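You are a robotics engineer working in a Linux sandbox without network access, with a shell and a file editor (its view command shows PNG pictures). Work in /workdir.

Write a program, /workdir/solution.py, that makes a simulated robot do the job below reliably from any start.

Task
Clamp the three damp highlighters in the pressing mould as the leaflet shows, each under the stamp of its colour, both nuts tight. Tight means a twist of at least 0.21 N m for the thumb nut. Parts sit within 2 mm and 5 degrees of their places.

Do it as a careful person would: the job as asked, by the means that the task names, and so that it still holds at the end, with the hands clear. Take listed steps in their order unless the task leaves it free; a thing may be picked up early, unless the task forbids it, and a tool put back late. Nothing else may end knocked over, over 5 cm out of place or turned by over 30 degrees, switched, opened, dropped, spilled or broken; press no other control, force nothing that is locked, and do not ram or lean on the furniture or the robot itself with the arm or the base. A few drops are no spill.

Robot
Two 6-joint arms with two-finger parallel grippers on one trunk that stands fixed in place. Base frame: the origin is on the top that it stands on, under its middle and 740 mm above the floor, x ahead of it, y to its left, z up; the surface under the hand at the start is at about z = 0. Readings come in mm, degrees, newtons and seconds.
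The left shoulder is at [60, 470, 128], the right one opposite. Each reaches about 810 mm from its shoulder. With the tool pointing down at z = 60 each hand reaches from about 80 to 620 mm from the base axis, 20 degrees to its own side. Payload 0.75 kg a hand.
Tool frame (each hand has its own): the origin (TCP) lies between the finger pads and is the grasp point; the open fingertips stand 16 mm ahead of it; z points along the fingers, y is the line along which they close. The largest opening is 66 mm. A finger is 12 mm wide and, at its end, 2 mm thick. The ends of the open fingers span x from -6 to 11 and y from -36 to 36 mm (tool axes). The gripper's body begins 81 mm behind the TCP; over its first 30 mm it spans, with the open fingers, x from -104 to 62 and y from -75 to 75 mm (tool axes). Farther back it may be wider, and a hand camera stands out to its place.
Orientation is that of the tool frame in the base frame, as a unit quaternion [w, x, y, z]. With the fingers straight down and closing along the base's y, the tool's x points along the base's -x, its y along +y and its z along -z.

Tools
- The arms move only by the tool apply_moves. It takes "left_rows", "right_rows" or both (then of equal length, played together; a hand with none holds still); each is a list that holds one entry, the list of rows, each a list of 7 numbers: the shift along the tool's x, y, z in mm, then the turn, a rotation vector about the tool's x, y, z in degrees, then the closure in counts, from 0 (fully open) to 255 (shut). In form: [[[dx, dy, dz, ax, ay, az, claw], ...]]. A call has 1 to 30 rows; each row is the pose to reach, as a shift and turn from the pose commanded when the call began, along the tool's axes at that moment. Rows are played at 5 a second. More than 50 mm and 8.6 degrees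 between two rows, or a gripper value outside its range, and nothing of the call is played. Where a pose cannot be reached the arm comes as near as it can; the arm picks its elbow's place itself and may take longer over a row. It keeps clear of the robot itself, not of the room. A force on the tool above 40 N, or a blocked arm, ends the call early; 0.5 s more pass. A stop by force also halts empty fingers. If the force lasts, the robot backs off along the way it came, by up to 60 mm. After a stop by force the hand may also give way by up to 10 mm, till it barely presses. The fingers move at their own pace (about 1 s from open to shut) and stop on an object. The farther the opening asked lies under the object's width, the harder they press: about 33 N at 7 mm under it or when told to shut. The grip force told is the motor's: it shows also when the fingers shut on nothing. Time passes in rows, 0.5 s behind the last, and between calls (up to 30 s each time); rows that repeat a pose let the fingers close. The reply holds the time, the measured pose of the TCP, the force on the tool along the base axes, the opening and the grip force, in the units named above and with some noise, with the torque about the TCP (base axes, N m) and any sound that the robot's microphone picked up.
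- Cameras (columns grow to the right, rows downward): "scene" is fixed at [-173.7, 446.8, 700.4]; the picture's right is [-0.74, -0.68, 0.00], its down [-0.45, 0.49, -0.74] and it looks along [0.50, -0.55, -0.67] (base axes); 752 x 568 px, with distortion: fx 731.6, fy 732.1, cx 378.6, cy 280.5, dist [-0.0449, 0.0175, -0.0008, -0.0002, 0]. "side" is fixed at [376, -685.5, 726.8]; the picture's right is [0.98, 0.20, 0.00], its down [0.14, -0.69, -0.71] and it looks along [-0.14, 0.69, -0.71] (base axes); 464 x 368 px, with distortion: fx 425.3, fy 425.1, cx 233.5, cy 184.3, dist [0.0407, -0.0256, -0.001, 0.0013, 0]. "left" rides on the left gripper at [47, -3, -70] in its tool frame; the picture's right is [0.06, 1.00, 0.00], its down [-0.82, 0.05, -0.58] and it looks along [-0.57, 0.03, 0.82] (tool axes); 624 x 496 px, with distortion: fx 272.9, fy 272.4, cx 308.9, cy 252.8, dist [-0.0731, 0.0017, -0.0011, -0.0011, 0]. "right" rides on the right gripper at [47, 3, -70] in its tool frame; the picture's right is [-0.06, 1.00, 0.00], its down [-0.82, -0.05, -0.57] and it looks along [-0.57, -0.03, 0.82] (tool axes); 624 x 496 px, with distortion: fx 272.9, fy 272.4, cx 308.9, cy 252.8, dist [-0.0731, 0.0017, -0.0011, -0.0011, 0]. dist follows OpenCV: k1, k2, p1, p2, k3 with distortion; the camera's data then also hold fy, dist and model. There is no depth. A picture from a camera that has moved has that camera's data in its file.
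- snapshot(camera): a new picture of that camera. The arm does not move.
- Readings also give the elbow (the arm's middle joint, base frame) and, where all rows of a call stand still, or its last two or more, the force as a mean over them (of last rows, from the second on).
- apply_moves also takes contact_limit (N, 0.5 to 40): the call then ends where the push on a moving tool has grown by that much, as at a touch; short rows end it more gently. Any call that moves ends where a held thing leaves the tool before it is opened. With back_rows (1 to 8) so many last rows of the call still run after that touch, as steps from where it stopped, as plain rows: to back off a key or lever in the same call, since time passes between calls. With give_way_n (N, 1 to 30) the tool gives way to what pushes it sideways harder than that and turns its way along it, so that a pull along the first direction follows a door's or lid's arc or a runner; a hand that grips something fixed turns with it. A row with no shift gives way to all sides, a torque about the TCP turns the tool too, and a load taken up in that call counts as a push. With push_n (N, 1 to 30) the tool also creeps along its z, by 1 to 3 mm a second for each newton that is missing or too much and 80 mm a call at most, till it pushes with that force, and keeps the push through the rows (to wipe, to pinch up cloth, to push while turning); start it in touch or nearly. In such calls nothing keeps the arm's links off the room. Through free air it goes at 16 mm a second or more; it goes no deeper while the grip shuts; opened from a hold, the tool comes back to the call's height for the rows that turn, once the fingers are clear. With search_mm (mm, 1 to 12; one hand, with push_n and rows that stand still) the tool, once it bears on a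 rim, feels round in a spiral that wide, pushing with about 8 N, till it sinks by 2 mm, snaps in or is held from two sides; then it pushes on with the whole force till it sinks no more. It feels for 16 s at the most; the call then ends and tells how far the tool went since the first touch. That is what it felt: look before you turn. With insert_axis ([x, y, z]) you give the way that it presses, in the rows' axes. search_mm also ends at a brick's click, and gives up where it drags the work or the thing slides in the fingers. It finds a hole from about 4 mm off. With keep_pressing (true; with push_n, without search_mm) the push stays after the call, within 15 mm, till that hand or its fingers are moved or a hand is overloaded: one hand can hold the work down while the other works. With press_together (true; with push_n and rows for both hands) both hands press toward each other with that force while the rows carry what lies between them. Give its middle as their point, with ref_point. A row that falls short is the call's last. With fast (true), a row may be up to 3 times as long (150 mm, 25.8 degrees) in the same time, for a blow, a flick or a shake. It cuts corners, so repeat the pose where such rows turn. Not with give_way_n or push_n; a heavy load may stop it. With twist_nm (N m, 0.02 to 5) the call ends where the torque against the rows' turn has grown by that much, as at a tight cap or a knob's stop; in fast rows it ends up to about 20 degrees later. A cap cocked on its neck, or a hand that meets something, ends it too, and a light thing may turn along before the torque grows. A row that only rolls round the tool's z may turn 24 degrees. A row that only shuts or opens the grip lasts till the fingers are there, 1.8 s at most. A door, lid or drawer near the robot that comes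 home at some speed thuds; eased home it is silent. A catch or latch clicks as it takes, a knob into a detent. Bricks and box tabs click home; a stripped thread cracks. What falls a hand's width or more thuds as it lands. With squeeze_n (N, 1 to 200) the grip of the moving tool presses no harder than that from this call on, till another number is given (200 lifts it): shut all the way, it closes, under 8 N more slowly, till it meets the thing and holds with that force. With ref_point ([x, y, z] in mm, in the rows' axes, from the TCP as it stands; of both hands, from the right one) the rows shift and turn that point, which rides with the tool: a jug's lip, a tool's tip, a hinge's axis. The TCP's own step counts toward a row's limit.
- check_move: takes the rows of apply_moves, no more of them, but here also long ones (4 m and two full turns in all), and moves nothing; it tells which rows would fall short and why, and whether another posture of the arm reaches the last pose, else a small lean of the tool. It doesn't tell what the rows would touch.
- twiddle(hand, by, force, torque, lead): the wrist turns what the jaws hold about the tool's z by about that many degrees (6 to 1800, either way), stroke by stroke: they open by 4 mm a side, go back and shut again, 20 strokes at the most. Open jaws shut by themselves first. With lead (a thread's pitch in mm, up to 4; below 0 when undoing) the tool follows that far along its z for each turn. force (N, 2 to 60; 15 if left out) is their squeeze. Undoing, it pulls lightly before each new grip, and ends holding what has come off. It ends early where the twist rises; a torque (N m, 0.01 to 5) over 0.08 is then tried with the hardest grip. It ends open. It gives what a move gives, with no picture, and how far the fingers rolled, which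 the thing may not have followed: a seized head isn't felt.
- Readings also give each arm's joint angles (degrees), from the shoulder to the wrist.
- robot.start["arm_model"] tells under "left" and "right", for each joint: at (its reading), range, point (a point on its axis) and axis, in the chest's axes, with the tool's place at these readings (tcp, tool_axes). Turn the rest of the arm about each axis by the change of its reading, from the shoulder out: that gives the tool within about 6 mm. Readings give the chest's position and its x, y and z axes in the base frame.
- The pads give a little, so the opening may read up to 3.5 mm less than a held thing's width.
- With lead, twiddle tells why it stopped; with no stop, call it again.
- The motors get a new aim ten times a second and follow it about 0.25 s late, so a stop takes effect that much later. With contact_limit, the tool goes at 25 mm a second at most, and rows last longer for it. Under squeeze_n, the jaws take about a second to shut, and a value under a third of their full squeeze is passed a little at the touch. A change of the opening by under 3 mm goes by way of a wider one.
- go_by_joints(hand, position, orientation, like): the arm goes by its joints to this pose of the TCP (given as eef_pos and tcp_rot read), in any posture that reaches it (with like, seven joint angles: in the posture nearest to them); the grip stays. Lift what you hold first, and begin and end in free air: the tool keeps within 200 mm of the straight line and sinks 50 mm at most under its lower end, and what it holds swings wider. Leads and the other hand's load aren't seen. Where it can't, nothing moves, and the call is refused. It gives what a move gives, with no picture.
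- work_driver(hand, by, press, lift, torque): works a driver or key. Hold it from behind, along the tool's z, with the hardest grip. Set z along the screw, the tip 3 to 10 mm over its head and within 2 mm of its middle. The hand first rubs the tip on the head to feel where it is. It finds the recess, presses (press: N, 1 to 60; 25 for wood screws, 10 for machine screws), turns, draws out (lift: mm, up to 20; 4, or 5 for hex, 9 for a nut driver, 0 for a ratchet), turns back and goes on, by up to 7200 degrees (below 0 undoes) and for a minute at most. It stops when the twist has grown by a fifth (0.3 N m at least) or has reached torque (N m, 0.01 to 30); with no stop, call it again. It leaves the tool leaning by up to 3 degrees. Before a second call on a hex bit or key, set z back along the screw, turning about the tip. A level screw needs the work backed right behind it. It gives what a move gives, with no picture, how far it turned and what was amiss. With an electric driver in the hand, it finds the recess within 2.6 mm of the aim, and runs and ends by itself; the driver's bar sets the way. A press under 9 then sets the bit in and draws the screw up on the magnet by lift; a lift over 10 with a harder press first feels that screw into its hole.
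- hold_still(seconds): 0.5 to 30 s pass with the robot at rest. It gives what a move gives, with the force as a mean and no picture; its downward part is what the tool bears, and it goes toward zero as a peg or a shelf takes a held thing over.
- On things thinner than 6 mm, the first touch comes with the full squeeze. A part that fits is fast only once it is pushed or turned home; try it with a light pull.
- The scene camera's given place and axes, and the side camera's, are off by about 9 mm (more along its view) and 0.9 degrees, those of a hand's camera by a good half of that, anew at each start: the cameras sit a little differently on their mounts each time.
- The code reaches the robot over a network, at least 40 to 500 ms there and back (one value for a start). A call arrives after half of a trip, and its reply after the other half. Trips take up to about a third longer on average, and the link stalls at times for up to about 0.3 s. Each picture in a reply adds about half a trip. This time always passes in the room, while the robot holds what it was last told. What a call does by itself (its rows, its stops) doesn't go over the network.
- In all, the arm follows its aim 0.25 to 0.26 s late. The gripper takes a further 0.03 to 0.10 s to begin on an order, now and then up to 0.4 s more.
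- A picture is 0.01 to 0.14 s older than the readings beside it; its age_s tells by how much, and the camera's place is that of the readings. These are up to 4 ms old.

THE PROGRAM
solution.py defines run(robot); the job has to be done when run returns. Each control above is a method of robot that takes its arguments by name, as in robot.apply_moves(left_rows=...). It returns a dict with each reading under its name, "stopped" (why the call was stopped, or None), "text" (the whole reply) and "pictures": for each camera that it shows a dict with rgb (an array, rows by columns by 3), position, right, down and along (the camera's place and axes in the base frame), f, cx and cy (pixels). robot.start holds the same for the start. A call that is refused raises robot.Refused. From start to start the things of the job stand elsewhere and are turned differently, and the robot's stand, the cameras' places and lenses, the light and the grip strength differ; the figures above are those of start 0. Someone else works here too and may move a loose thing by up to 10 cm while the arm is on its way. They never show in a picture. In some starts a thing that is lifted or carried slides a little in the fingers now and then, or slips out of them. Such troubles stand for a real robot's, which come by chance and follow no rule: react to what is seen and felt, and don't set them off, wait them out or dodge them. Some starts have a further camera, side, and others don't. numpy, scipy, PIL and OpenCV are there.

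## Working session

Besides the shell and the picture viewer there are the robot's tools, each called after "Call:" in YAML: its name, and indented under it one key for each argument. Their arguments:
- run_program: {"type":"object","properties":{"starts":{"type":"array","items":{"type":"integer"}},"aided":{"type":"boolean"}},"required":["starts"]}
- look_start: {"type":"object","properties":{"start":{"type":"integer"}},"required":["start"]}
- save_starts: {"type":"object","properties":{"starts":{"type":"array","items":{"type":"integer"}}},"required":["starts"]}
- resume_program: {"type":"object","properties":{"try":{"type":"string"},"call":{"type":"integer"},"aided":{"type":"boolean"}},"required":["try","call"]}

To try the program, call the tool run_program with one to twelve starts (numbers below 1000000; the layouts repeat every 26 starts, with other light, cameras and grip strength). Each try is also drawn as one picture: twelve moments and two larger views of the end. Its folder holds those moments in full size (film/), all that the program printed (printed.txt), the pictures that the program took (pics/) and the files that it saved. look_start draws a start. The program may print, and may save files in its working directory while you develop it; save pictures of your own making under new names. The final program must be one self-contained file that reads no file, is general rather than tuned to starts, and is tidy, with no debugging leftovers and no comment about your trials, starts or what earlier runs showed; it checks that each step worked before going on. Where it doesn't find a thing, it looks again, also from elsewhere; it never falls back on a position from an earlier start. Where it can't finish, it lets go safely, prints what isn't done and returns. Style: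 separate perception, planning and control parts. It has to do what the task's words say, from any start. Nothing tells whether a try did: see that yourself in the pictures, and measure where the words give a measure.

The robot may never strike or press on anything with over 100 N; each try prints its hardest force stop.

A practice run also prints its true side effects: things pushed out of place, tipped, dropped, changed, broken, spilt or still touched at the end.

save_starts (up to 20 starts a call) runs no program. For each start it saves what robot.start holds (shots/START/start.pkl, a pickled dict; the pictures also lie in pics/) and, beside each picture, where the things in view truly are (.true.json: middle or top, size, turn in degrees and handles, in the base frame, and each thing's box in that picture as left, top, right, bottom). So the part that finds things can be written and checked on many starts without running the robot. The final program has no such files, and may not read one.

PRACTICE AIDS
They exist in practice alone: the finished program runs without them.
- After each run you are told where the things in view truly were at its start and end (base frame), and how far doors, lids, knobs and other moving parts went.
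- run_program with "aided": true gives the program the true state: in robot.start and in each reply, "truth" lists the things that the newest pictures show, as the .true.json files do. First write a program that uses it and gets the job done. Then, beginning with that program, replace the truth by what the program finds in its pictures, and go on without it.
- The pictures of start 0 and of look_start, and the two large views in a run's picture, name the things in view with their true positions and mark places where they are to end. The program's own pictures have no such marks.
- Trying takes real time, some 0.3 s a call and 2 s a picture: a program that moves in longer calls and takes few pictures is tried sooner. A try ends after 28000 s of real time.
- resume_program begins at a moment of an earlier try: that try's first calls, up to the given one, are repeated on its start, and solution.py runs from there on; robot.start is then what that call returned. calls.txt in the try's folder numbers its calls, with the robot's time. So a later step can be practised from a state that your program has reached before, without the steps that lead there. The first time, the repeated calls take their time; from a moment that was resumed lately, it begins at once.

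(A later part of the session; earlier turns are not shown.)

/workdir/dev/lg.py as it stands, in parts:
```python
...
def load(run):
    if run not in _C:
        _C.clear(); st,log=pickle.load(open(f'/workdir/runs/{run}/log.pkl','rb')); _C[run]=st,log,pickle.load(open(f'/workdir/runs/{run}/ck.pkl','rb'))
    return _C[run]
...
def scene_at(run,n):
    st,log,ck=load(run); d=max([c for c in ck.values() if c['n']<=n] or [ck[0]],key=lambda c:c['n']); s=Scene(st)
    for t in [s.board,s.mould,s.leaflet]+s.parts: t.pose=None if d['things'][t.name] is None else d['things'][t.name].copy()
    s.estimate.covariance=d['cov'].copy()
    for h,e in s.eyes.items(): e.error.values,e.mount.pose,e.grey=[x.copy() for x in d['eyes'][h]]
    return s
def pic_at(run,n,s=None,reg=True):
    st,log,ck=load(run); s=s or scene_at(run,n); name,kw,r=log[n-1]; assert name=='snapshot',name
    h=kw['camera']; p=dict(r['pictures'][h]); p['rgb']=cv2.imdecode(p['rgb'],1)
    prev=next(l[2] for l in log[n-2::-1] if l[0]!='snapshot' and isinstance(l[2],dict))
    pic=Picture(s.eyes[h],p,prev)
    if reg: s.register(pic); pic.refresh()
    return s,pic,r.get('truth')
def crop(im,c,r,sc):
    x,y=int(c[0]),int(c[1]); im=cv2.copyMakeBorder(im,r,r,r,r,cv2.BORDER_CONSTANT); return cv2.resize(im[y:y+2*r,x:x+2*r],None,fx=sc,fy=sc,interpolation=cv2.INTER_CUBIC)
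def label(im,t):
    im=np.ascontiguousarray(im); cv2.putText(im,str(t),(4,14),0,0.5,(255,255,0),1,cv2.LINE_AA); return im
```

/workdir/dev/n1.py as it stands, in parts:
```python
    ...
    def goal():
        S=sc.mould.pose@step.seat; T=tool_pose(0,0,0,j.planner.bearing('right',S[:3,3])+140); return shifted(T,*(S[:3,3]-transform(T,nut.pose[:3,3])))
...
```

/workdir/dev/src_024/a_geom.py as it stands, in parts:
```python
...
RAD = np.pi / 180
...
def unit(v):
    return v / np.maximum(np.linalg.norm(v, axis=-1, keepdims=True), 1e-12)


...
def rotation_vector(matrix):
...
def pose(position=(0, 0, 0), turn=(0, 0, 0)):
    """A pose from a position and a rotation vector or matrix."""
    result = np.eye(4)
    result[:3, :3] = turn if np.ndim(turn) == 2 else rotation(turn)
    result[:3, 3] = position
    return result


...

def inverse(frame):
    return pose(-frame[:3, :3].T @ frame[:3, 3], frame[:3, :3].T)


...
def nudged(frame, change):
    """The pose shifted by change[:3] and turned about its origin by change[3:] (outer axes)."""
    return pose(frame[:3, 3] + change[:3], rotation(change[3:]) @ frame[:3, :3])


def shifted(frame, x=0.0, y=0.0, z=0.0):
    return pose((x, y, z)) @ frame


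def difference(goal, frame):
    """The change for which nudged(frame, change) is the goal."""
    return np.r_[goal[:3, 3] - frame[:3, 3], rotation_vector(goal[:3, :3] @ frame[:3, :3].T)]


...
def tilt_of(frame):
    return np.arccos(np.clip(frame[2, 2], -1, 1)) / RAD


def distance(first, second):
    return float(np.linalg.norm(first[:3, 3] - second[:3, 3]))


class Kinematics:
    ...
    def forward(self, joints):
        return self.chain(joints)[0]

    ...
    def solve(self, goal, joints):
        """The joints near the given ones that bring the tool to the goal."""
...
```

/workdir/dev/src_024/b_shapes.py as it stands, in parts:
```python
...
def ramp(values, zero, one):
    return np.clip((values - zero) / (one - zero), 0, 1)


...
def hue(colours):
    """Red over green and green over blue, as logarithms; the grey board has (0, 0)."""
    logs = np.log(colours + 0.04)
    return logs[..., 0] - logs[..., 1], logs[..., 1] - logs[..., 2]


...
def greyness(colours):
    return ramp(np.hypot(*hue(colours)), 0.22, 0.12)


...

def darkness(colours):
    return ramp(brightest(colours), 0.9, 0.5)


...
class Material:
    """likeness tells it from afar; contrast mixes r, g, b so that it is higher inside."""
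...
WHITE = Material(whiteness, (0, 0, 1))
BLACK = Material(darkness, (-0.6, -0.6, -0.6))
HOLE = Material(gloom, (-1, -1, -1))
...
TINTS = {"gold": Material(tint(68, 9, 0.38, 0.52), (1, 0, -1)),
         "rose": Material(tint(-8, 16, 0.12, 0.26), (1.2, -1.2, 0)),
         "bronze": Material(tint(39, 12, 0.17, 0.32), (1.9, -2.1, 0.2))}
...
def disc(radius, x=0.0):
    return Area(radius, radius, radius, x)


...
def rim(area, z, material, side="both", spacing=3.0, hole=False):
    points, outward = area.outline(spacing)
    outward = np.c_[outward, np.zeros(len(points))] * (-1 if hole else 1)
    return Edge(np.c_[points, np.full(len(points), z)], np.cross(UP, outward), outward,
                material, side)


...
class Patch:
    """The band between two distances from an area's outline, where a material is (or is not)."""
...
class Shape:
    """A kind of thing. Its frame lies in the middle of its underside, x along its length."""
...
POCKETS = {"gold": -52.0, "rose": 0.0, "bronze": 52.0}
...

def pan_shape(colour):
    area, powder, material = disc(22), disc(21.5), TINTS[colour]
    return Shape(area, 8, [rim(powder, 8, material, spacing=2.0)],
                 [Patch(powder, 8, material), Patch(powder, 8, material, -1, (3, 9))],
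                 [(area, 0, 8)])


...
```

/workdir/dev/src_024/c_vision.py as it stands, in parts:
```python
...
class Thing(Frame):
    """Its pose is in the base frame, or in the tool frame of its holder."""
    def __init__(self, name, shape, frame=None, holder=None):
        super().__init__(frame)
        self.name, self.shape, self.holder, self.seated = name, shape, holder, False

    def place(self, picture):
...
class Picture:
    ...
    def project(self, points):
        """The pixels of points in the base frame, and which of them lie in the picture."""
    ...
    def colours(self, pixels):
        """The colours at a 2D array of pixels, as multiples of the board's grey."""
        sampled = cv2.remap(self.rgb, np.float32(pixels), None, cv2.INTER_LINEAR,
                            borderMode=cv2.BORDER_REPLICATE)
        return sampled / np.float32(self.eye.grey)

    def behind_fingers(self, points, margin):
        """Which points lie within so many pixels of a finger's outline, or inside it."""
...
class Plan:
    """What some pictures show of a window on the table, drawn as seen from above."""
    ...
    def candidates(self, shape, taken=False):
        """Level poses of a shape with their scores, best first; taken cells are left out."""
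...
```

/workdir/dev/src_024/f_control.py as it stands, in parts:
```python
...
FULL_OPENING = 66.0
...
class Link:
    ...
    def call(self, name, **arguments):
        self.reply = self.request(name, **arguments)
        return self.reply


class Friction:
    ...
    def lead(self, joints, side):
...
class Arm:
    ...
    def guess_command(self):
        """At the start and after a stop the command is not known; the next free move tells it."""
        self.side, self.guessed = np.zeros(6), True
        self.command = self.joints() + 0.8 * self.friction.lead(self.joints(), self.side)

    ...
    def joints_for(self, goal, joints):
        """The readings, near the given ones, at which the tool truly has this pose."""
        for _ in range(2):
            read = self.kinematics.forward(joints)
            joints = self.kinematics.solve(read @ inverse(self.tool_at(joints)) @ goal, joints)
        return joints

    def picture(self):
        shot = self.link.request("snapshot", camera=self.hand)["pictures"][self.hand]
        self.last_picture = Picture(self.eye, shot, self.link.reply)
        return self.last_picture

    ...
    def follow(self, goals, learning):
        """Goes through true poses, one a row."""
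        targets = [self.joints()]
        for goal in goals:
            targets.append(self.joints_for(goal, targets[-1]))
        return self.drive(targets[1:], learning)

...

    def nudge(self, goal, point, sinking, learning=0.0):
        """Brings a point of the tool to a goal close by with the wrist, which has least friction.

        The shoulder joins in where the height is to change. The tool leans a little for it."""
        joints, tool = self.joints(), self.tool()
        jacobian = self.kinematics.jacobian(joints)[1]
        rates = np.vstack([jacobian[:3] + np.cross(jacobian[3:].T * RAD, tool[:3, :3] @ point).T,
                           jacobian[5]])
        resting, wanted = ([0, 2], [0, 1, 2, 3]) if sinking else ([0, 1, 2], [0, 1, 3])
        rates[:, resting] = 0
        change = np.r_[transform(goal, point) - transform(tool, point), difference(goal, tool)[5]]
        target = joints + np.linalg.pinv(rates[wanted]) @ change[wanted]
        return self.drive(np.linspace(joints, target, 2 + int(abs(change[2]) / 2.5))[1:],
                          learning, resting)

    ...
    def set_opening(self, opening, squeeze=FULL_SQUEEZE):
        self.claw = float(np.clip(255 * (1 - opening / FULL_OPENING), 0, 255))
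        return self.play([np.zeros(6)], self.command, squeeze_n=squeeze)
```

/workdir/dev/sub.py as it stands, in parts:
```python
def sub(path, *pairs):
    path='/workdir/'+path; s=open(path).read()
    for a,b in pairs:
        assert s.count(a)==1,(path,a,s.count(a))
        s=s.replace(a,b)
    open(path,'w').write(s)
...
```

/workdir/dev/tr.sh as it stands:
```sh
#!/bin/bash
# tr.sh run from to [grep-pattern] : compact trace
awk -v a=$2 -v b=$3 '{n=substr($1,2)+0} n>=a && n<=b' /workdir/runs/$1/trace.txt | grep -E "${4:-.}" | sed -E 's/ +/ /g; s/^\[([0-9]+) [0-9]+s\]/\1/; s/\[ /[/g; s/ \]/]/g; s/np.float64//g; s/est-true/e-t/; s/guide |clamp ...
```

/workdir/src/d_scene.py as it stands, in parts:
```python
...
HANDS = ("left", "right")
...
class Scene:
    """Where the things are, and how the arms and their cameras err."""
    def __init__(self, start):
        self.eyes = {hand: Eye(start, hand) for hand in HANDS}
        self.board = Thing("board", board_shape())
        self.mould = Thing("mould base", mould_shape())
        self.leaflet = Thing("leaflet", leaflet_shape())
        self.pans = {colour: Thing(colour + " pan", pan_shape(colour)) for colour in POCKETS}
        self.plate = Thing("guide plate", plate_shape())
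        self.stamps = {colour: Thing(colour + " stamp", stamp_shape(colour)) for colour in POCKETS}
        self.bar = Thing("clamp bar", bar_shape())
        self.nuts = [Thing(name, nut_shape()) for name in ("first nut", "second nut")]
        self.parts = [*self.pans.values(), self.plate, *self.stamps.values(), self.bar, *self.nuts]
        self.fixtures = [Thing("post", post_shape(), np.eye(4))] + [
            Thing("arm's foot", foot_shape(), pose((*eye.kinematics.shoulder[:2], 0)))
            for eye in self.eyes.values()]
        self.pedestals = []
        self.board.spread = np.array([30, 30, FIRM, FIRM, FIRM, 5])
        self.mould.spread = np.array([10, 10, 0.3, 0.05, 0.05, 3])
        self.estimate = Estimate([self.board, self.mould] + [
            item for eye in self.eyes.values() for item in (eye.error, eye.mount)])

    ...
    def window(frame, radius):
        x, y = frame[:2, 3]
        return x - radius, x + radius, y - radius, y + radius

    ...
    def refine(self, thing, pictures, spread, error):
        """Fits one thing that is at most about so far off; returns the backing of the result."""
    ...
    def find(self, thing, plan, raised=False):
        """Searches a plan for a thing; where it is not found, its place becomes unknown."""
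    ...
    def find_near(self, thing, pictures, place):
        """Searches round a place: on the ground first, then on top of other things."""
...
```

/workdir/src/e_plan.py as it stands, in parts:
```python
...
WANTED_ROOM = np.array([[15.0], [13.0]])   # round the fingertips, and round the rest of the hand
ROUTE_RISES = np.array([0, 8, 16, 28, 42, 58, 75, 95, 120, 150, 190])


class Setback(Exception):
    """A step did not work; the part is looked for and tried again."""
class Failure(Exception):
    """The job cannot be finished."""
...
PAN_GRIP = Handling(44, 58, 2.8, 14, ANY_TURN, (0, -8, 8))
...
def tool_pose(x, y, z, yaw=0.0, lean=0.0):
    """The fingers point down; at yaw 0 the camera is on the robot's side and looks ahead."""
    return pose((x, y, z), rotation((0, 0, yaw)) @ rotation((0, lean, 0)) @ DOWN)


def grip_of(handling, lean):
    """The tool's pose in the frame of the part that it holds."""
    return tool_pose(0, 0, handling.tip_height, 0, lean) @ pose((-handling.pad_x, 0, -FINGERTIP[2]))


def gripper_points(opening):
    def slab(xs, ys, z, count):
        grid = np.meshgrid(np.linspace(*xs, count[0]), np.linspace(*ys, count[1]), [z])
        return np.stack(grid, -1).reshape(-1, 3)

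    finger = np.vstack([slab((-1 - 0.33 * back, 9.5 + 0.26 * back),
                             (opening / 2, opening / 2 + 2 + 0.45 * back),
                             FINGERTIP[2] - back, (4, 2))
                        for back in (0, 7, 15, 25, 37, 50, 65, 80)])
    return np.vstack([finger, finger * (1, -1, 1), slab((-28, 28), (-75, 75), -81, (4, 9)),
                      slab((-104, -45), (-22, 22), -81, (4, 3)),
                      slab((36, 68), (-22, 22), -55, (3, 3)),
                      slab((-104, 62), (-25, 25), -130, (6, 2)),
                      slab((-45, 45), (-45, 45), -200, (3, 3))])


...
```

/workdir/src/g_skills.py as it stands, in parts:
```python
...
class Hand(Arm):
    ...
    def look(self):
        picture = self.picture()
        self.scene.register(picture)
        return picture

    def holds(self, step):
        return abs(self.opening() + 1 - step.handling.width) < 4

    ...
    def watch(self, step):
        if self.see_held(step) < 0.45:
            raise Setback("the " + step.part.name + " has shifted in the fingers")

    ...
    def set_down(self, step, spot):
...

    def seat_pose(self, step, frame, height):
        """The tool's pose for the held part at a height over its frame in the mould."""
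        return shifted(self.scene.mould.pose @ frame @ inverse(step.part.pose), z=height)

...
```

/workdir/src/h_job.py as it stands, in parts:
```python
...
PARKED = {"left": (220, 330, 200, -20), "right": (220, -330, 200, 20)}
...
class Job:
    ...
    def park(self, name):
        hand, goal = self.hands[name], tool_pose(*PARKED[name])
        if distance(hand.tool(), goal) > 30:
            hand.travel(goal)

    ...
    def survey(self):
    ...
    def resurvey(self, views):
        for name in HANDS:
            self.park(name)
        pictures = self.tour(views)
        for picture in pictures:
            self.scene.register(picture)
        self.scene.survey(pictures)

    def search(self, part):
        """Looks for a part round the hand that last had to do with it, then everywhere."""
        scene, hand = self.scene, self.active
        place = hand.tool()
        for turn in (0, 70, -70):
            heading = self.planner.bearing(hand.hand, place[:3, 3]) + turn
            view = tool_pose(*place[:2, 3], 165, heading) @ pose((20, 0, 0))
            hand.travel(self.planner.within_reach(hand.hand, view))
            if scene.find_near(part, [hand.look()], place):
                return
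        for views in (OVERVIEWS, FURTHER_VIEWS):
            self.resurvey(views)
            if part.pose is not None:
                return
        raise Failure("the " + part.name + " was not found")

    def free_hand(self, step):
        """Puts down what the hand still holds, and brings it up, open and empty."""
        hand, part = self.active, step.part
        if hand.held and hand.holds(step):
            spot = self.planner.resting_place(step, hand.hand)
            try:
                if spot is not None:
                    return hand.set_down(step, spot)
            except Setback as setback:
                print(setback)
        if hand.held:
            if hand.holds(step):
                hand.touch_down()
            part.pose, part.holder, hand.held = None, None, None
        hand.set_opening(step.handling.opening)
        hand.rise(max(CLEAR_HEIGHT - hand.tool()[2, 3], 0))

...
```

View /workdir/runs/027_start203/pics/128_right.png

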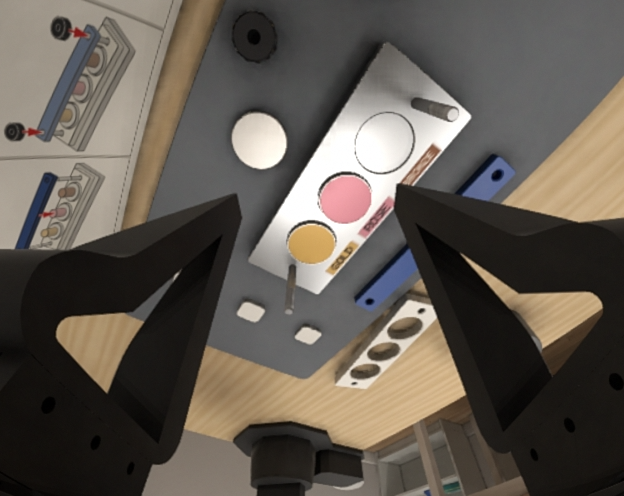

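```bash
cd /workdir; sed -n 300,340p src/c_vision.py; cat dev/lg.py dev/dry.py dev/sub.py; python3 -c "
import pickle
s=pickle.load(open('shots/0/start.pkl','rb'))
print(s['arm_model'])"
```

```text
    return float((np.abs(errors) < 1.2).sum() / max(len(errors), 1)), len(errors)


class Plan:
    """What some pictures show of a window on the table, drawn as seen from above."""

    def __init__(self, pictures, window, ground, cell):
        xs, ys = np.arange(window[0], window[1], cell), np.arange(window[2], window[3], cell)
        self.grid = np.stack(np.meshgrid(xs, ys, indexing="ij"), -1)
        self.pictures, self.cell, self.floor = pictures, cell, ground(self.grid)
        self.level, self.views = None, []

    def layer(self, material, z):
        """How much each cell looks like the material at that height, from -0.4 to 0.6."""
        if z != self.level:
            self.level, self.views = z, []
            points = np.dstack([self.grid, self.floor + z])
            for picture in self.pictures:
                pixels, shown = picture.project(points)
                shown[shown] = ~picture.behind_fingers(points[shown], 3.0)
                weights = unit(picture.camera[:3, 3] - points[shown])[:, 2] ** 3
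                self.views.append((shown, weights, picture.colours(pixels)[shown]))
        total, weight = np.zeros(self.floor.shape), np.full(self.floor.shape, 0.01)
        for shown, weights, colours in self.views:
            total[shown] += weights * (material.likeness(colours) - 0.4)
            weight[shown] += weights
        return np.float32(total / weight)

    def candidates(self, shape, taken=False):
        """Level poses of a shape with their scores, best first; taken cells are left out."""
        keys = sorted({(patch.material, patch.z) for patch in shape.patches}, key=lambda k: k[1])
        layers = {key: self.layer(*key) for key in keys}
        span = int((np.hypot(shape.footprint.half_x, shape.footprint.half_y) + 36) / self.cell)
        steps = np.arange(-span, span + 1) * self.cell
        offsets = np.stack(np.meshgrid(steps, steps, indexing="ij"), -1)
        best, best_yaw = np.full(self.floor.shape, -9.0), np.zeros(self.floor.shape)
        for yaw in shape.yaws:
            local, kernels = offsets @ rotation((0, 0, yaw))[:2, :2], dict.fromkeys(keys, 0.0)
            for patch in shape.patches:
                away = patch.area.distance(local)
                inside = (away > patch.band[0]) & (away <= patch.band[1])
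exec(open('/workdir/dev/lib.py').read())
_C={}
def load(run):
    if run not in _C:
        _C.clear(); st,log=pickle.load(open(f'/workdir/runs/{run}/log.pkl','rb')); _C[run]=st,log,pickle.load(open(f'/workdir/runs/{run}/ck.pkl','rb'))
    return _C[run]
def rgb_of(run,n):
    r=load(run)[1][n-1][2]; h,p=list(r['pictures'].items())[0]; return cv2.imdecode(p['rgb'],1)
def scene_at(run,n):
    st,log,ck=load(run); d=max([c for c in ck.values() if c['n']<=n] or [ck[0]],key=lambda c:c['n']); s=Scene(st)
    for t in [s.board,s.mould,s.leaflet]+s.parts: t.pose=None if d['things'][t.name] is None else d['things'][t.name].copy()
    s.estimate.covariance=d['cov'].copy()
    for h,e in s.eyes.items(): e.error.values,e.mount.pose,e.grey=[x.copy() for x in d['eyes'][h]]
    return s
def pic_at(run,n,s=None,reg=True):
    st,log,ck=load(run); s=s or scene_at(run,n); name,kw,r=log[n-1]; assert name=='snapshot',name
    h=kw['camera']; p=dict(r['pictures'][h]); p['rgb']=cv2.imdecode(p['rgb'],1)
    prev=next(l[2] for l in log[n-2::-1] if l[0]!='snapshot' and isinstance(l[2],dict))
    pic=Picture(s.eyes[h],p,prev)
    if reg: s.register(pic); pic.refresh()
    return s,pic,r.get('truth')
def crop(im,c,r,sc):
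    x,y=int(c[0]),int(c[1]); im=cv2.copyMakeBorder(im,r,r,r,r,cv2.BORDER_CONSTANT); return cv2.resize(im[y:y+2*r,x:x+2*r],None,fx=sc,fy=sc,interpolation=cv2.INTER_CUBIC)
def label(im,t):
    im=np.ascontiguousarray(im); cv2.putText(im,str(t),(4,14),0,0.5,(255,255,0),1,cv2.LINE_AA); return im
exec(open('/workdir/dev/lib.py').read())
import io,contextlib,collections
class R:
    Refused=KeyError
    def __init__(s,st): s.start=st
W={'w':0}; LOG=[]
def _tool(s): return s.P
def _move(s,corners,*a,**k):
    for c in corners:
        if s.planner.spare_reach(s.hand,c)<2: LOG.append(('reach',s.hand,c[:3,3].round()))
        if abs(s.planner.twist(s.hand,c))>170: LOG.append(('twist',s.hand,c[:3,3].round()))
    if s.held and len(corners)>2: W.setdefault('ways',[]).append((s.held.name,[tuple(int(v) for v in transform(c,s.held.pose[:3,3])) for c in [s.P]+list(corners)]))
    s.P=corners[-1]; return True
def _settle(s,goal,*a,**k): s.P=goal; return 0.,0.
def _so(s,o,sq=0): s.O=o if o else W['w']-1
Arm.tool=_tool; Arm.move=_move; Arm.settle=_settle; Arm.nudge=_settle; Arm.set_opening=_so; Arm.opening=lambda s:s.O; Arm.relax=lambda s:None
Hand.look=lambda s:None; Hand.watch=lambda s,step:None; Hand.held_offsets=lambda s,step:(0,step.entry-4)
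Scene.relocate=Scene.backing=Scene.relocate_held=Scene.refine=lambda s,*a,**k:1.
def _sl(s,step,*a): step.part.pose=s.scene.mould.pose@step.seat; return True
Job.is_seated=_sl
NutHand.gauge_nut=lambda s,nut:0; NutHand.start_thread=lambda s,n:None
def _rd(s,n,h): n.pose=shifted(n.pose,z=h-THREAD_START)
NutHand.run_down=_rd; NutHand.meet_bar=NutHand.screw=lambda s,n,a:0
_osd=Hand.set_down
def _sd(s,step,spot): _osd(s,step,spot); step.part.pose=level_pose(*step.part.pose[:2,3],BOARD_TOP,yaw_of(step.part.pose)); W['relay']=W.get('relay',0)+1
Hand.set_down=_sd
def _se(s,part): raise Failure('dropped '+part.name)
Job.search=_se
def layout(S):
    st=pickle.load(open(f'/workdir/shots/{S}/start.pkl','rb')); T={}
    for f in glob.glob(f'/workdir/shots/{S}/pics/*.true.json'):
        L=json.load(open(f)); L=L if isinstance(L,list) else L['things']
        for x in L:
            if 'centre' in x: T[(x['name'],tuple(x['centre']))]=x
    j=Job(R(st)); s=j.scene; L=list(T.values())
    def get(n): return [x for x in L if n in x['name']]
    def put(t,x,z=None): t.pose=level_pose(*x['centre'][:2],x['centre'][2]-t.shape.height/2 if z is None else z,x.get('yaw',0))
    put(s.board,get('work board')[0],0); put(s.mould,get('mould base')[0],8)
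    lf=get('leaflet')
    if lf: put(s.leaflet,lf[0],0); s.leaflet.pose=s.leaflet.pose@pose((0,-68,0))
    for t in s.parts:
        if t in s.nuts: c=get('thumb nut'); put(t,c[min(s.nuts.index(t),len(c)-1)])
        else:
            c=get(t.name)
            if not c: return None
            put(t,c[0]); s.note_pedestal(t)
    for h,a in j.hands.items(): a.P=tool_pose(*PARKED[h]); a.O=66
    return j
def free(j,t,P,gap):
    s=j.scene; old=t.pose; t.pose=None
    pts=transform(P,np.vstack([t.shape.base_points(5)*k for k in (1,.6,.2)])); pts[:,2]=1
    ok=j.planner.clearance(pts[None],t)[0]>gap; t.pose=old; return ok
def disturb(j,t,rng,far=100,gap=6):
    for _ in range(200):
        a=rng.uniform(0,6.283); d=rng.uniform(35,far); x,y=t.pose[:2,3]+d*np.array([np.cos(a),np.sin(a)])
        P=level_pose(x,y,float(j.scene.ground(np.array([x,y,0]))),yaw_of(t.pose)+rng.uniform(-1,1)*(20 if far<=100 else 180))
        if x>20 and np.hypot(x,y)>88 and -440<y<260 and x<540 and free(j,t,P,gap): t.pose=P; return
def play(j):
    out=io.StringIO(); LOG.clear(); W['ways']=[]; W['relay']=0
    with contextlib.redirect_stdout(out):
        try:
            for st in j.steps: W['w']=st.handling.width; P0=st.part.pose; j.install(st)
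            j.tighten(); j.finish()
        except (Failure,Setback) as e: print('FAIL',e,P0[:2,3].round(),round(yaw_of(P0)),'board',j.scene.board.pose[:2,3])
    return [l for l in out.getvalue().split('\n') if l and 'Done' not in l]
if __name__=='__main__':
    mode,n0,n1=sys.argv[1],int(sys.argv[2]),int(sys.argv[3]); bad=0; t0=time.time()
    for k in range(n0,n1):
        rng=np.random.default_rng(k); j=layout(k%26)
        if j is None: continue
        if mode=='d':
            for i in rng.choice(10,4,replace=False): disturb(j,j.scene.parts[i],rng)
        if mode=='r':
            for t in j.scene.parts[3:]:
                for _ in range(2): disturb(j,t,rng,250,12)
        r=play(j)
        if r or LOG: print(k,collections.Counter(r),LOG[:3])
        bad+=any('FAIL' in l for l in r)
        if mode=='v':
            for w in W['ways']: print(w)
    print('bad',bad,'time',time.time()-t0)
def sub(path, *pairs):
    path='/workdir/'+path; s=open(path).read()
    for a,b in pairs:
        assert s.count(a)==1,(path,a,s.count(a))
        s=s.replace(a,b)
    open(path,'w').write(s)
def span(path,a,b,new):
    path='/workdir/'+path; s=open(path).read(); assert s.count(a)==1,(a,s.count(a)); i=s.index(a); j=s.index(b,i+1) if b else len(s)
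    open(path,'w').write(s[:i]+new+s[j:])
{'left': {'at': [41.55, 11.35, 0.0, 76.21, 0.02, 93.24, 41.4], 'range': [[-175.0, 175.0], [-104.0, 70.0], [0.0, 0.0], [2.0, 178.0], [-175.0, 175.0], [-105.0, 126.0], [-175.0, 175.0]], 'point': [[60.0, 470.0, -48.0], [60.0, 470.0, 0.0], [60.0, 470.0, 0.0], [147.9, 392.1, 282.4], [297.5, 259.6, 290.9], [372.2, 193.3, 295.2], [371.1, 194.3, 190.5]], 'axis': [[0.0, 0.0, -1.0], [0.6632, 0.7484, 0.0], [0.0, 0.0, 0.0], [0.6632, 0.7484, 0.0], [-0.7478, 0.6626, -0.0425], [0.6632, 0.7484, -0.0003], [0.0107, -0.009, 0.9999]], 'slides': [False, False, False, False, False, False, False], 'tcp': [370.2, 195.1, 95.5], 'tool_axes': [[-0.9999, 0.0018, 0.01], [0.0018, 1.0, 0.009], [-0.0099, 0.009, -0.9999]]}, 'right': {'at': [52.2, 18.71, 0.0, 65.61, 0.02, 96.42, 52.12], 'range': [[-175.0, 175.0], [-104.0, 70.0], [0.0, 0.0], [2.0, 178.0], [-175.0, 175.0], [-105.0, 126.0], [-175.0, 175.0]], 'point': [[60.0, -470.0, -48.0], [60.0, -470.0, 0.0], [60.0, -470.0, 0.0], [153.6, -349.4, 265.1], [275.5, -192.1, 284.8], [336.5, -113.5, 294.7], [335.7, -114.6, 190.0]], 'axis': [[0.0, 0.0, 1.0], [-0.7901, 0.6129, 0.0], [0.0, 0.0, 0.0], [-0.7901, 0.6129, 0.0], [0.6099, 0.7863, 0.0988], [-0.7902, 0.6129, 0.0003], [-0.0083, -0.0102, -0.9999]], 'slides': [False, False, False, False, False, False, False], 'tcp': [335.0, -115.5, 95.0], 'tool_axes': [[-1.0, -0.0007, 0.0075], [-0.0007, 0.9999, -0.0102], [-0.0075, -0.0102, -0.9999]]}}
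```

```bash
cd /workdir; cat dev/lib.py; cat > dev/u1.py <<'EOF'
exec(open('/workdir/dev/lg.py').read())
run='027_start203'; st,log,ck=load(run)
tiles=[]
for n,(name,kw,r) in enumerate(log,1):
    if n>98 and name=='snapshot':
        s,pic,tr=pic_at(run,n)
        c=np.array([[375,-61,16.]]); px,sh=pic.project(c)
        if sh[0]:
            pts=c+np.array([(x,y,0) for x in (-10,0,10) for y in (-10,0,10)])
            col=pic.colours(pic.project(pts[None])[0])[0]
            print(n,kw,np.round(np.median(col,0),2).tolist(),np.round(hue(np.median(col,0)),2).tolist(),pic.behind_fingers(c,3))
            tiles.append(label(crop(pic.rgb,px[0],50,3),n))
while len(tiles)%5: tiles.append(tiles[0]*0)
cv2.imwrite('pics/u1.png',np.vstack([np.hstack(tiles[i:i+5]) for i in range(0,len(tiles),5)])[...,::-1])
print([x for l in log if isinstance(l[2],dict) for x in (l[2].get('truth') or []) if 'bronze pan' in x['name']][-1])
EOF
python3 dev/u1.py
```

```text
import glob,pickle,time,sys,json,os
for _f in sorted(glob.glob('/workdir/src/*.py')): exec(compile(open(_f).read(),_f,'exec'))
from PIL import Image
np.set_printoptions(suppress=True,precision=2,linewidth=220)
def overlay(pic,things,others=(),sc=1.0,reach=3,gamma=True):
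    im=np.clip(pic.rgb/pic.eye.grey*95,0,255).astype(np.uint8)
    im=cv2.resize(im,None,fx=sc,fy=sc,interpolation=cv2.INTER_CUBIC)
    for t in things:
        if t.pose is None: continue
        s=sight(pic,t,[o for o in others if o is not t and o.pose is not None],reach)
        for u,e in zip(pic.project(s.points)[0],s.errors):
            cv2.circle(im,tuple(np.round(((u+.5)*sc-.5)*16).astype(int)),14,(0,255,0) if abs(e)<1.2 else (255,255,0) if np.isfinite(e) else (255,0,0),-1,cv2.LINE_AA,4)
    return im
def sheet(ims,cols,name='t1'):
    h=max(i.shape[0] for i in ims); w=max(i.shape[1] for i in ims)
    W=np.zeros((h*((len(ims)+cols-1)//cols),w*cols,3),np.uint8)
    for j,i in enumerate(ims): W[j//cols*h:j//cols*h+i.shape[0],j%cols*w:j%cols*w+i.shape[1]]=i
    Image.fromarray(W).save(f'/workdir/pics/{name}.png')
SURV=(1,2,6,13,15,21,23,24)
def survey(S):
    d=pickle.load(open(f'/workdir/runs/007_start{S}/survey.pkl','rb')); st=d['start']
    eyes={h:Eye(st,h) for h in('left','right')}
    pics=[Picture(eyes[h],st['pictures'][h],st) for h in('right','left')]+[Picture(eyes[l['hand']],l['pic'],l['read']) for l in d['log']]
    return st,eyes,pics
102 {'camera': 'right'} [1.8200000524520874, 1.7200000286102295, 1.590000033378601] [0.05999999865889549, 0.07999999821186066] [False]
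104 {'camera': 'right'} [3.0399999618530273, 2.9200000762939453, 2.7799999713897705] [0.03999999910593033, 0.05000000074505806] [False]
106 {'camera': 'right'} [1.899999976158142, 1.7599999904632568, 1.6299999952316284] [0.07000000029802322, 0.07999999821186066] [False]
109 {'camera': 'left'} [1.4800000190734863, 1.409999966621399, 1.3200000524520874] [0.05000000074505806, 0.07000000029802322] [False]
111 {'camera': 'left'} [1.340000033378601, 1.2599999904632568, 1.159999966621399] [0.05999999865889549, 0.07999999821186066] [False]
113 {'camera': 'left'} [0.2800000011920929, 0.23999999463558197, 0.20000000298023224] [0.11999999731779099, 0.18000000715255737] [ True]
116 {'camera': 'right'} [2.009999990463257, 1.899999976158142, 1.7699999809265137] [0.05999999865889549, 0.07000000029802322] [False]
118 {'camera': 'right'} [1.9600000381469727, 1.850000023841858, 1.7300000190734863] [0.05999999865889549, 0.05999999865889549] [False]
120 {'camera': 'right'} [0.25, 0.23000000417232513, 0.20999999344348907] [0.09000000357627869, 0.09000000357627869] [ True]
123 {'camera': 'left'} [1.5299999713897705, 1.440000057220459, 1.340000033378601] [0.05999999865889549, 0.07000000029802322] [False]
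128 {'camera': 'left'} [1.590000033378601, 1.5099999904632568, 1.409999966621399] [0.05000000074505806, 0.07000000029802322] [False]
136 {'camera': 'right'} [2.0799999237060547, 1.9500000476837158, 1.8300000429153442] [0.05999999865889549, 0.05999999865889549] [False]
{'name': 'damp bronze pan', 'centre': [377.0, -60.0, 12.0], 'size': [44.0, 44.0, 8.0], 'yaw': 86.0, 'tilt': 180, 'foot_top_z': [8.0, 16.0]}
```

View /workdir/pics/u1.png

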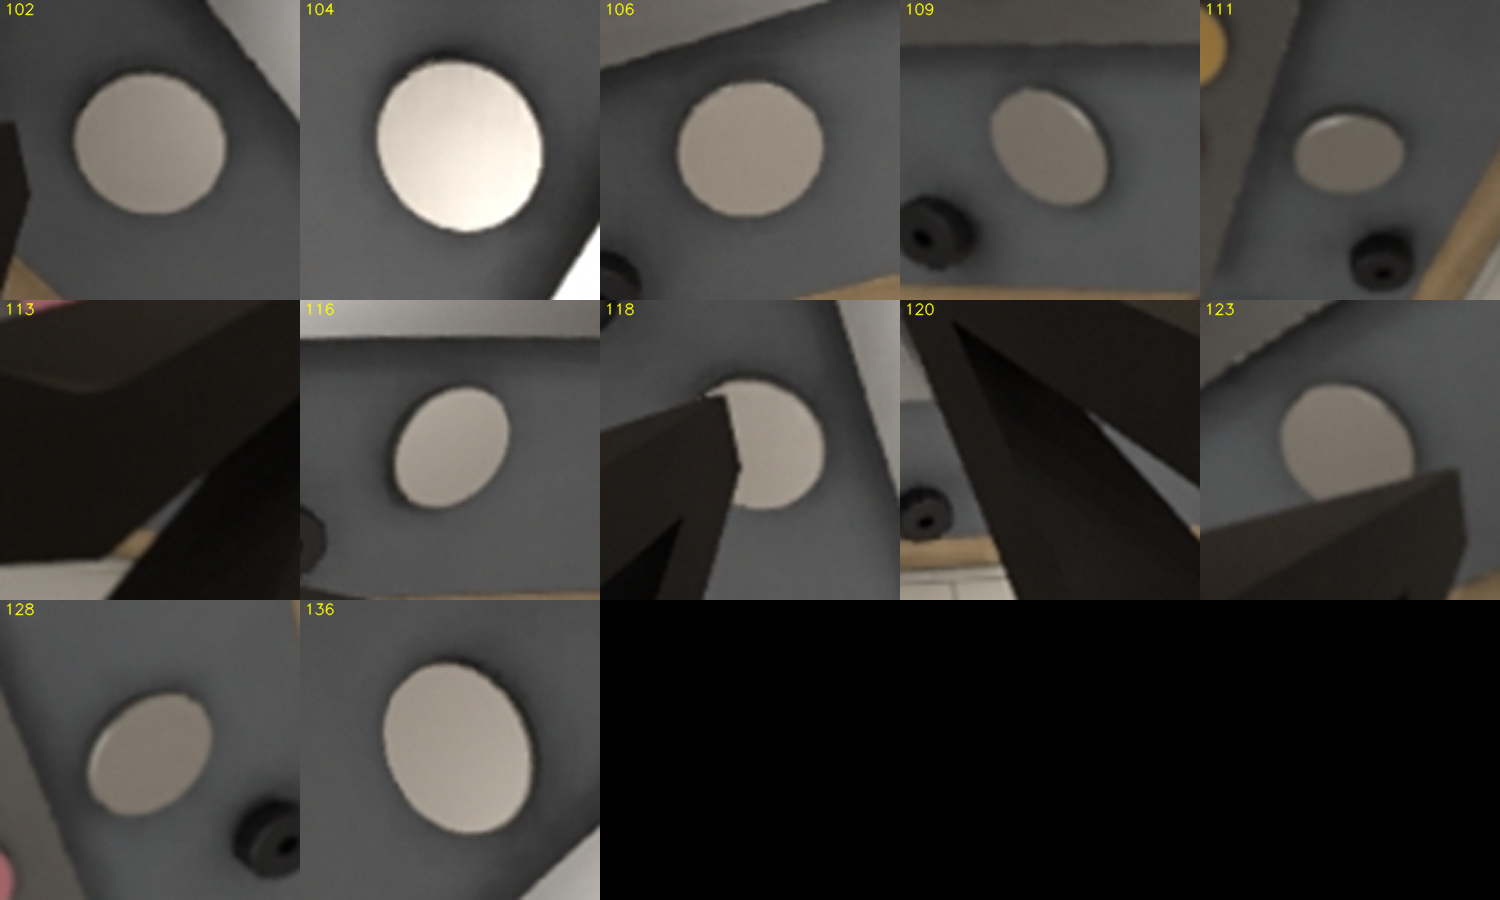

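```bash
cd /workdir; grep -n "PROBE guide" runs/027_start224/trace.txt | head -3; a=$(grep "PROBE guide" runs/027_start224/trace.txt | head -1 | sed -E 's/^\[([0-9]+).*/\1/'); W=130 dev/tr.sh 027_start224 $((a-6)) $((a+36)) "move|nudge|PROBE|SETB"; cat runs/027*/trace.txt runs/022*/trace.txt | grep PROBE | awk '{for(i=1;i<=NF;i++) if($i=="entry") print int($(i+1)+100)-100}' | sort -n | uniq -c
```

```text
108:[103 135s]  PROBE guide plate beside 1.18 over entry -0.70 F [-0.5, 1.1, 1.5]
119:[113 144s]  PROBE guide plate beside 1.60 over entry -0.86 F [-1.7, 3.0, 4.4]
125:[118 148s]  PROBE guide plate beside 1.23 over entry -1.20 F [-4.3, 8.6, 1.3]
98 move left 2 [295. -13.2 111.5] err [-0.7 0.2 -0.9 0.2 0.1 0.2] F [-0.6, 0.6, -0.1]
100 nudge left True err [-0.8 0.4 -0.6] [0.5 -0. 0.1] F [-1.9, 3.6, 0.0]
101 nudge left False err [0.1 0.1 -0.7] [0.5 -0.3 0.] F [1.0, -1.4, -1.1]
102 nudge left True err [0.5 -0.8 3.2] [0.4 -0.2 -0.] F [-0.5, 1.1, 1.5]
103 PROBE plate beside 1.18 over entry -0.70 F [-0.5, 1.1, 1.5]
104 move left 2 [295. -12.9 111.5] err [0. 1. -2.2 0.1 0. -0.] F [0.2, 0.4, -3.8]
106 nudge left True err [0.3 -0.6 1.1] [-0.5 0.1 0.1] F [1.0, -1.7, 1.1]
107 nudge left False err [-0.5 1. 0.6] [-0.1 0.3 0.1] F [-0.7, 0.2, -2.3]
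108 nudge left False err [0.2 -0.5 0.2] [-0.6 0.1 0.1] F [2.7, -5.6, 0.3]
109 nudge left False err [-0.2 0.5 -1.6] [-0.3 0.2 0.1] F [3.0, -5.7, 1.0]
110 nudge left True err [-0.2 0.6 -1.2] [-0.3 0.2 0.1] F [-0.2, 1.2, -3.2]
111 nudge left True err [-0. 0.4 -0.9] [-0.4 0.1 0.1] F [-1.3, 0.4, -3.5]
112 nudge left True err [0.9 -1.5 3.6] [-0.5 0.1 0.1] F [-1.7, 3.0, 4.4]
113 PROBE plate beside 1.60 over entry -0.86 F [-1.7, 3.0, 4.4]
114 move left 2 [294.9 -13.6 111.5] err [-0.2 -0.1 -1.2 -0.1 0.3 -0.1] F [-0.2, 0.5, -3.5]
116 nudge left True err [0.4 0.3 -0.7] [0.1 0. 0.] F [0.7, -2.2, 0.3]
117 nudge left True err [0.7 -0.3 3.1] [0.3 0.2 0.2] F [-4.3, 8.6, 1.3]
118 PROBE plate beside 1.23 over entry -1.20 F [-4.3, 8.6, 1.3]
119 move left 2 [294.9 -12.3 111.5] err [0. -1.4 -0.2 0.3 0.1 0.] F [-0.6, 0.8, -4.2]
121 nudge left True err [-0.5 0.4 -0.3] [0.9 0.1 -0.2] F [-3.4, 5.0, -1.4]
122 nudge left False err [-0.2 0.3 -0.2] [1. 0.1 -0.1] F [-0.9, 2.0, -1.6]
123 nudge left True err [0.7 -0.6 1.2] [1.3 0.1 0.1] F [-0.6, 3.1, -0.7]
124 PROBE plate beside 0.63 over entry -1.55 F [-0.6, 3.1, -0.7]
125 move left 3 [295.6 -13. 111.5] err [1.4 -0.5 -0.7 0.1 -0. 0.1] F [1.2, -2.1, -2.1]
127 nudge left True err [0.6 -0.2 -0.4] [0.3 0.3 0.] F [-3.6, 7.3, -2.9]
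128 nudge left False err [0.1 0.3 -0.2] [0.4 0.4 0.] F [-0.6, 1.7, -2.9]
129 nudge left True err [-0. -0.9 4.2] [0.4 0.6 0.] F [-3.6, 7.3, 0.2]
130 PROBE plate beside 1.12 over entry -0.02 F [-3.6, 7.3, 0.2]
131 move left 2 [294.2 -13. 111.5] err [0.1 -0.5 2.7 -0.5 -0.4 -0.2] F [3.3, -7.3, -0.8]
133 nudge left True err [-0.1 -0.3 0.5] [0. 0. 0.2] F [-0.3, -0.1, -0.5]
134 nudge left True err [0.3 -0.8 2.5] [0.4 0.1 -0.1] F [-0.8, 1.1, 0.0]
135 PROBE plate beside 0.76 over entry -1.60 F [-0.8, 1.1, 0.0]
135 SETBACK the plate does not go in
136 move left 12 [390.5 25.7 42.2] err [-1.8 -1.5 1.6 -0.2 -0.2 -0.2] F [0.9, -1.4, 1.0]
138 move left 3 [390.4 25.7 32.2] err [-0.8 -0.6 1.8 -0.2 -0.1 -0.1] F [0.9, -2.0, 0.7]
139 nudge left True err [-0.8 -0.9 0.1] [0.1 -0.1 -0.1] F [-3.4, 5.4, -0.1]
      1 -8
      2 -7
     23 -6
     53 -5
     37 -4
     16 -3
     18 -2
     16 -1
      1 0
```

```bash
cd /workdir; cp -r src dev/src_027; cat > /tmp/ed.py <<'EOF'
exec(open('/workdir/dev/sub.py').read())
sub('src/a_geom.py',('''def inverse(frame):''','''def quaternion_of(frame):
    vector = rotation_vector(frame[:3, :3]) * RAD
    half = np.linalg.norm(vector) / 2
    return np.r_[np.cos(half), np.sin(half) * unit(vector)]


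def inverse(frame):'''))
sub('src/b_shapes.py',('''def darkness(colours):''','''def paleness(colours):
    return greyness(colours) * ramp(colours[..., 0], 1.1, 1.4)


def darkness(colours):'''),
('''BLACK = Material(darkness''','''TIN = Material(paleness, (0.2, 0, 1))
BLACK = Material(darkness'''),
('''def pan_shape(colour):
    area, powder, material = disc(22), disc(21.5), TINTS[colour]
    return Shape(area, 8, [rim(powder, 8, material, spacing=2.0)],
                 [Patch(powder, 8, material), Patch(powder, 8, material, -1, (3, 9))],
''','''def pan_shape(material):
    """It shows its powder or, upturned, its tin bottom."""
    area, face = disc(22), disc(22 if material is TIN else 21.5)
    return Shape(area, 8, [rim(face, 8, material, spacing=2.0)],
                 [Patch(face, 8, material), Patch(face, 8, material, -1, (3, 9))],
'''))
sub('src/c_vision.py',('''        self.name, self.shape, self.holder, self.seated = name, shape, holder, False
''','''        self.name, self.holder, self.seated = name, holder, False
        self.shape = self.upright = shape
'''))
sub('src/d_scene.py',('''        self.pans = {colour: Thing(colour + " pan", pan_shape(colour)) for colour in POCKETS}
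''','''        self.pans = {colour: Thing(colour + " pan", pan_shape(TINTS[colour])) for colour in POCKETS}
'''))
open('/workdir/src/d_scene.py','a').write('''
    def find_fallen(self, thing, pictures, place):
        """Searches round a place for a pan that lies on its face."""
        if thing not in self.pans.values():
            return False
        thing.shape = pan_shape(TIN)
        return self.find(thing, Plan(pictures, self.window(place, 200), self.ground, 2))
''')
sub('src/e_plan.py',('''ROUTE_RISES = np.array([0, 8, 16, 28, 42, 58, 75, 95, 120, 150, 190])
''','''ROUTE_RISES = np.array([0, 5, 10, 15, 20, 26, 33, 42, 52, 63, 75, 95, 120, 150, 190])
HANDOVER = (260, 0, 230)   # where one hand passes a part to the other
'''),
('''def gripper_points(opening):''','''def handover_pose(hand):
    """A part between the hands, with its top toward this one, which grips it above and below."""
    return pose(HANDOVER, (-90 if hand == "left" else 90, 0, 0))


def gripper_points(opening):'''))
sub('src/f_control.py',('''    def nudge(self, goal, point''','''    def glide(self, goal):
        """A short straight move, whichever way the tool points."""
        start = self.tool()
        change = difference(goal, start)
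        shares = np.linspace(0, 1, int(np.linalg.norm(change) / 6) + 2)[1:]
        return self.follow([nudged(start, share * change) for share in shares], 0.2)

    def swing(self, goal):
        """Goes by its joints, with the wrist bent down or, for a level tool, up."""
        joints = self.joints()
        target = self.joints_for(goal, np.r_[joints[:3], 0, -40 - 130 * goal[2, 2], 0])
        self.side = np.sign(target - joints)
        command = target + self.friction.lead(target, self.side)
        tool, like = self.kinematics.forward(command), np.zeros(7)
        like[self.kinematics.used] = command
        reply = self.link.call("go_by_joints", hand=self.hand, position=tool[:3, 3].tolist(),
                               orientation=quaternion_of(tool).tolist(), like=like.tolist())
        self.command = command
        if reply["stopped"] or distance(self.tool(), goal) > 25:
            self.guess_command()
            raise Setback(reply["stopped"] or "the " + self.hand + " hand fell short")

    def nudge(self, goal, point'''))
sub('src/g_skills.py',('''    def seat_pose(self, step, frame, height):''','''    def hold_out(self, part):
        """Turns the hidden face of a part toward the other hand, with room for its fingers."""
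        crosswise = pose(turn=(0, 0, -90 if self.hand == "left" else 90))
        self.swing(handover_pose(self.hand) @ crosswise @ inverse(part.pose))

    def take_over(self, step, giver):
        """Takes the part that the other hand holds out."""
        part, grip = step.part, grip_of(step.handling, 0)
        offered = Thing(part.name, part.upright, handover_pose(self.hand))
        self.set_opening(FULL_OPENING)
        self.swing(offered.pose @ shifted(grip, z=60))
        for gap, error in ((35, 20), (18, 5), (0, 3)):
            if self.scene.refine(offered, [self.picture()], (10, 10, 10, 1, 1, 1), error) < 0.6:
                raise Setback("the " + part.name + " is not seen in the other hand")
            self.glide(offered.pose @ shifted(grip, z=gap))
        for _ in range(5):
            if distance(self.tool(), offered.pose @ grip) > 1.5:
                self.glide(offered.pose @ grip)
        self.set_opening(0, step.handling.squeeze)
        if not self.holds(step):
            raise Setback("the " + part.name + " was missed in the other hand")
        part.shape, part.pose = offered.shape, inverse(self.tool()) @ offered.pose
        part.pose[1, 3], part.holder, self.held, giver.held = 0.0, self.hand, part, None

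    def withdraw(self):
        """Opens and backs away from the other hand."""
        self.set_opening(FULL_OPENING)
        self.glide(self.tool() @ pose((0, 0, -50)))

    def seat_pose(self, step, frame, height):'''))
sub('src/h_job.py',('''        self.scene.survey(pictures)

    def search''','''        self.scene.survey(pictures)
        return pictures

    def search'''),
('''        place = hand.tool()
''','''        place, pictures, part.shape = hand.tool(), [], part.upright
'''),
('''            if scene.find_near(part, [hand.look()], place):
''','''            pictures.append(hand.look())
            if scene.find_near(part, pictures[-1:], place):
'''),
('''            self.resurvey(views)
            if part.pose is not None:
                return
        raise Failure("the " + part.name + " was not found")
''','''            pictures += self.resurvey(views)
            if part.pose is not None:
                return
        if not scene.find_fallen(part, pictures, place):
            raise Failure("the " + part.name + " was not found")

    def turn_over(self, step):
        """Passes a part that had fallen over to the other hand, which sets it down upright."""
        giver, taker = sorted(self.hands.values(), key=lambda hand: not hand.held)
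        self.park(giver.hand)
        try:
            giver.hold_out(step.part)
            taker.take_over(step, giver)
        finally:
            empty, self.active = (giver, taker) if taker.held else (taker, giver)
            empty.withdraw()
            for hand in (empty, self.active):
                hand.swing(tool_pose(*PARKED[hand.hand]))
        taker.watch(step)
        self.free_hand(step)
'''),
('''            if spot is not None:
                hand.set_down(step, spot)
                return False
''','''            if part.shape is not part.upright:
                self.turn_over(step)
                return False
            if spot is not None:
                hand.set_down(step, spot)
                return False
'''))
EOF
python3 /tmp/ed.py; cat > dev/u2.py <<'EOF'
exec(open('/workdir/dev/lg.py').read())
run='027_start203'; st,log,ck=load(run)
s=scene_at(run,100); pics=[]
for n,(name,kw,r) in enumerate(log,1):
    if n>98 and name=='snapshot': pics.append(pic_at(run,n,s)[1])
t=s.pans['bronze']
_r=Scene.refine
def rf(s,t,*a):
    P=t.pose[:3,3].copy(); r=_r(s,t,*a); print('  cand',P,'->',t.pose[:3,3],round(r,2)); return r
Scene.refine=rf
for P in (pics,pics[:3],pics[:1]):
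    t0=time.time(); print(s.find_fallen(t,P,pose((325,-73,130))),t.pose[:3,3],tilt_of(t.pose),time.time()-t0)
    import itertools
    print([(round(float(a),2),b[:2,3]) for a,b in itertools.islice(Plan(P,s.window(pose((325,-73,130)),200),s.ground,2).candidates(t.shape),6)])
for h in HANDS:
    k=s.eyes[h].kinematics; j=k.solve(tool_pose(*PARKED[h]),k.home); print(h,'parked',j)
    cw=pose(turn=(0,0,-90 if h=='left' else 90))
    for nm,g in (('give',handover_pose(h)@cw@grip_of(PAN_GRIP,0)),('give8',handover_pose(h)@cw@grip_of(PAN_GRIP,8)),('give-8',handover_pose(h)@cw@grip_of(PAN_GRIP,-8)),('take',handover_pose(h)@grip_of(PAN_GRIP,0)),('take60',handover_pose(h)@shifted(grip_of(PAN_GRIP,0),z=60))):
        q=k.solve(g,np.r_[j[:3],0,-40-130*g[2,2],0]); print(nm,q,np.abs(difference(g,k.forward(q))).max(), k.solve(tool_pose(*PARKED[h]),np.r_[q[:3],0,90,0]))
EOF
python3 dev/u2.py
```

```text
  cand [375. -63.   8.] -> [374.34 -61.97   7.71] 1.0
True [374.34 -61.97   7.71] 1.702600572498139 0.3495001792907715
[(0.98, array([375., -63.])), (0.46, array([377., 121.])), (0.44, array([477.,  97.])), (0.43, array([297., 121.])), (0.42, array([217., 121.])), (0.42, array([139.,  13.]))]
  cand [375. -63.   8.] -> [374.7  -61.95   6.62] 1.0
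True [374.7  -61.95   6.62] 2.348020366937446 0.09932184219360352
[(0.98, array([375., -63.])), (0.64, array([319.,  27.])), (0.58, array([265.,  29.])), (0.54, array([321., -33.])), (0.46, array([133.,  21.])), (0.45, array([265., -31.]))]
  cand [375. -61.   8.] -> [375.8  -61.24   4.41] 1.0
True [375.8  -61.24   4.41] 1.2980492480786172 0.04565930366516113
[(0.99, array([375., -61.])), (0.54, array([321., -33.])), (0.5, array([321., -75.])), (0.5, array([ 281., -127.])), (0.48, array([321.,  27.])), (0.47, array([133.,  21.]))]
left parked [ 41.22 -27.63 121.8    0.02  85.87  21.17]
give [ 51.39   5.29 123.59 -51.87 -52.5   37.72] 3.5304546474312767e-08 [ 41.22 -27.63 121.8    0.02  85.87  21.17]
give8 [ 51.67   2.07 120.74 -63.73 -43.22  49.52] 4.334364117500666e-09 [ 41.22 -27.63 121.8    0.02  85.87  21.17]
give-8 [ 51.58   9.59 125.15 -43.69 -63.02  29.65] 1.2126115995054907e-08 [ 41.22 -27.63 121.8    0.02  85.87  21.17]
take [ 50.97   5.99 123.41 -51.99 -53.13 127.47] 3.7105033127966596e-09 [ 41.22 -27.63 121.8    0.02  85.87  21.17]
take60 [ 43.17  -1.03 132.67 -58.12 -59.27 129.36] 1.3359585175092056e-07 [ 41.22 -27.63 121.8    0.02  85.87  21.17]
right parked [ 41.16 -27.71 121.86   0.02  85.89  21.11]
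give [ 51.35   5.22 123.68 -51.9  -52.54  37.72] 3.618127202928578e-08 [ 41.16 -27.71 121.86   0.02  85.89  21.11]
give8 [ 51.63   1.99 120.82 -63.75 -43.27  49.53] 4.362077846683781e-09 [ 41.16 -27.71 121.86   0.02  85.89  21.11]
give-8 [ 51.54   9.53 125.24 -43.71 -63.06  29.65] 1.2486688108173581e-08 [ 41.16 -27.71 121.86   0.02  85.89  21.11]
take [ 50.92   5.92 123.47 -52.04 -53.18 127.49] 3.731095208211528e-09 [ 41.16 -27.71 121.86   0.02  85.89  21.11]
take60 [ 43.1   -1.1  132.72 -58.18 -59.32 129.39] 1.437354594566276e-07 [ 41.16 -27.71 121.86   0.02  85.89  21.11]
```

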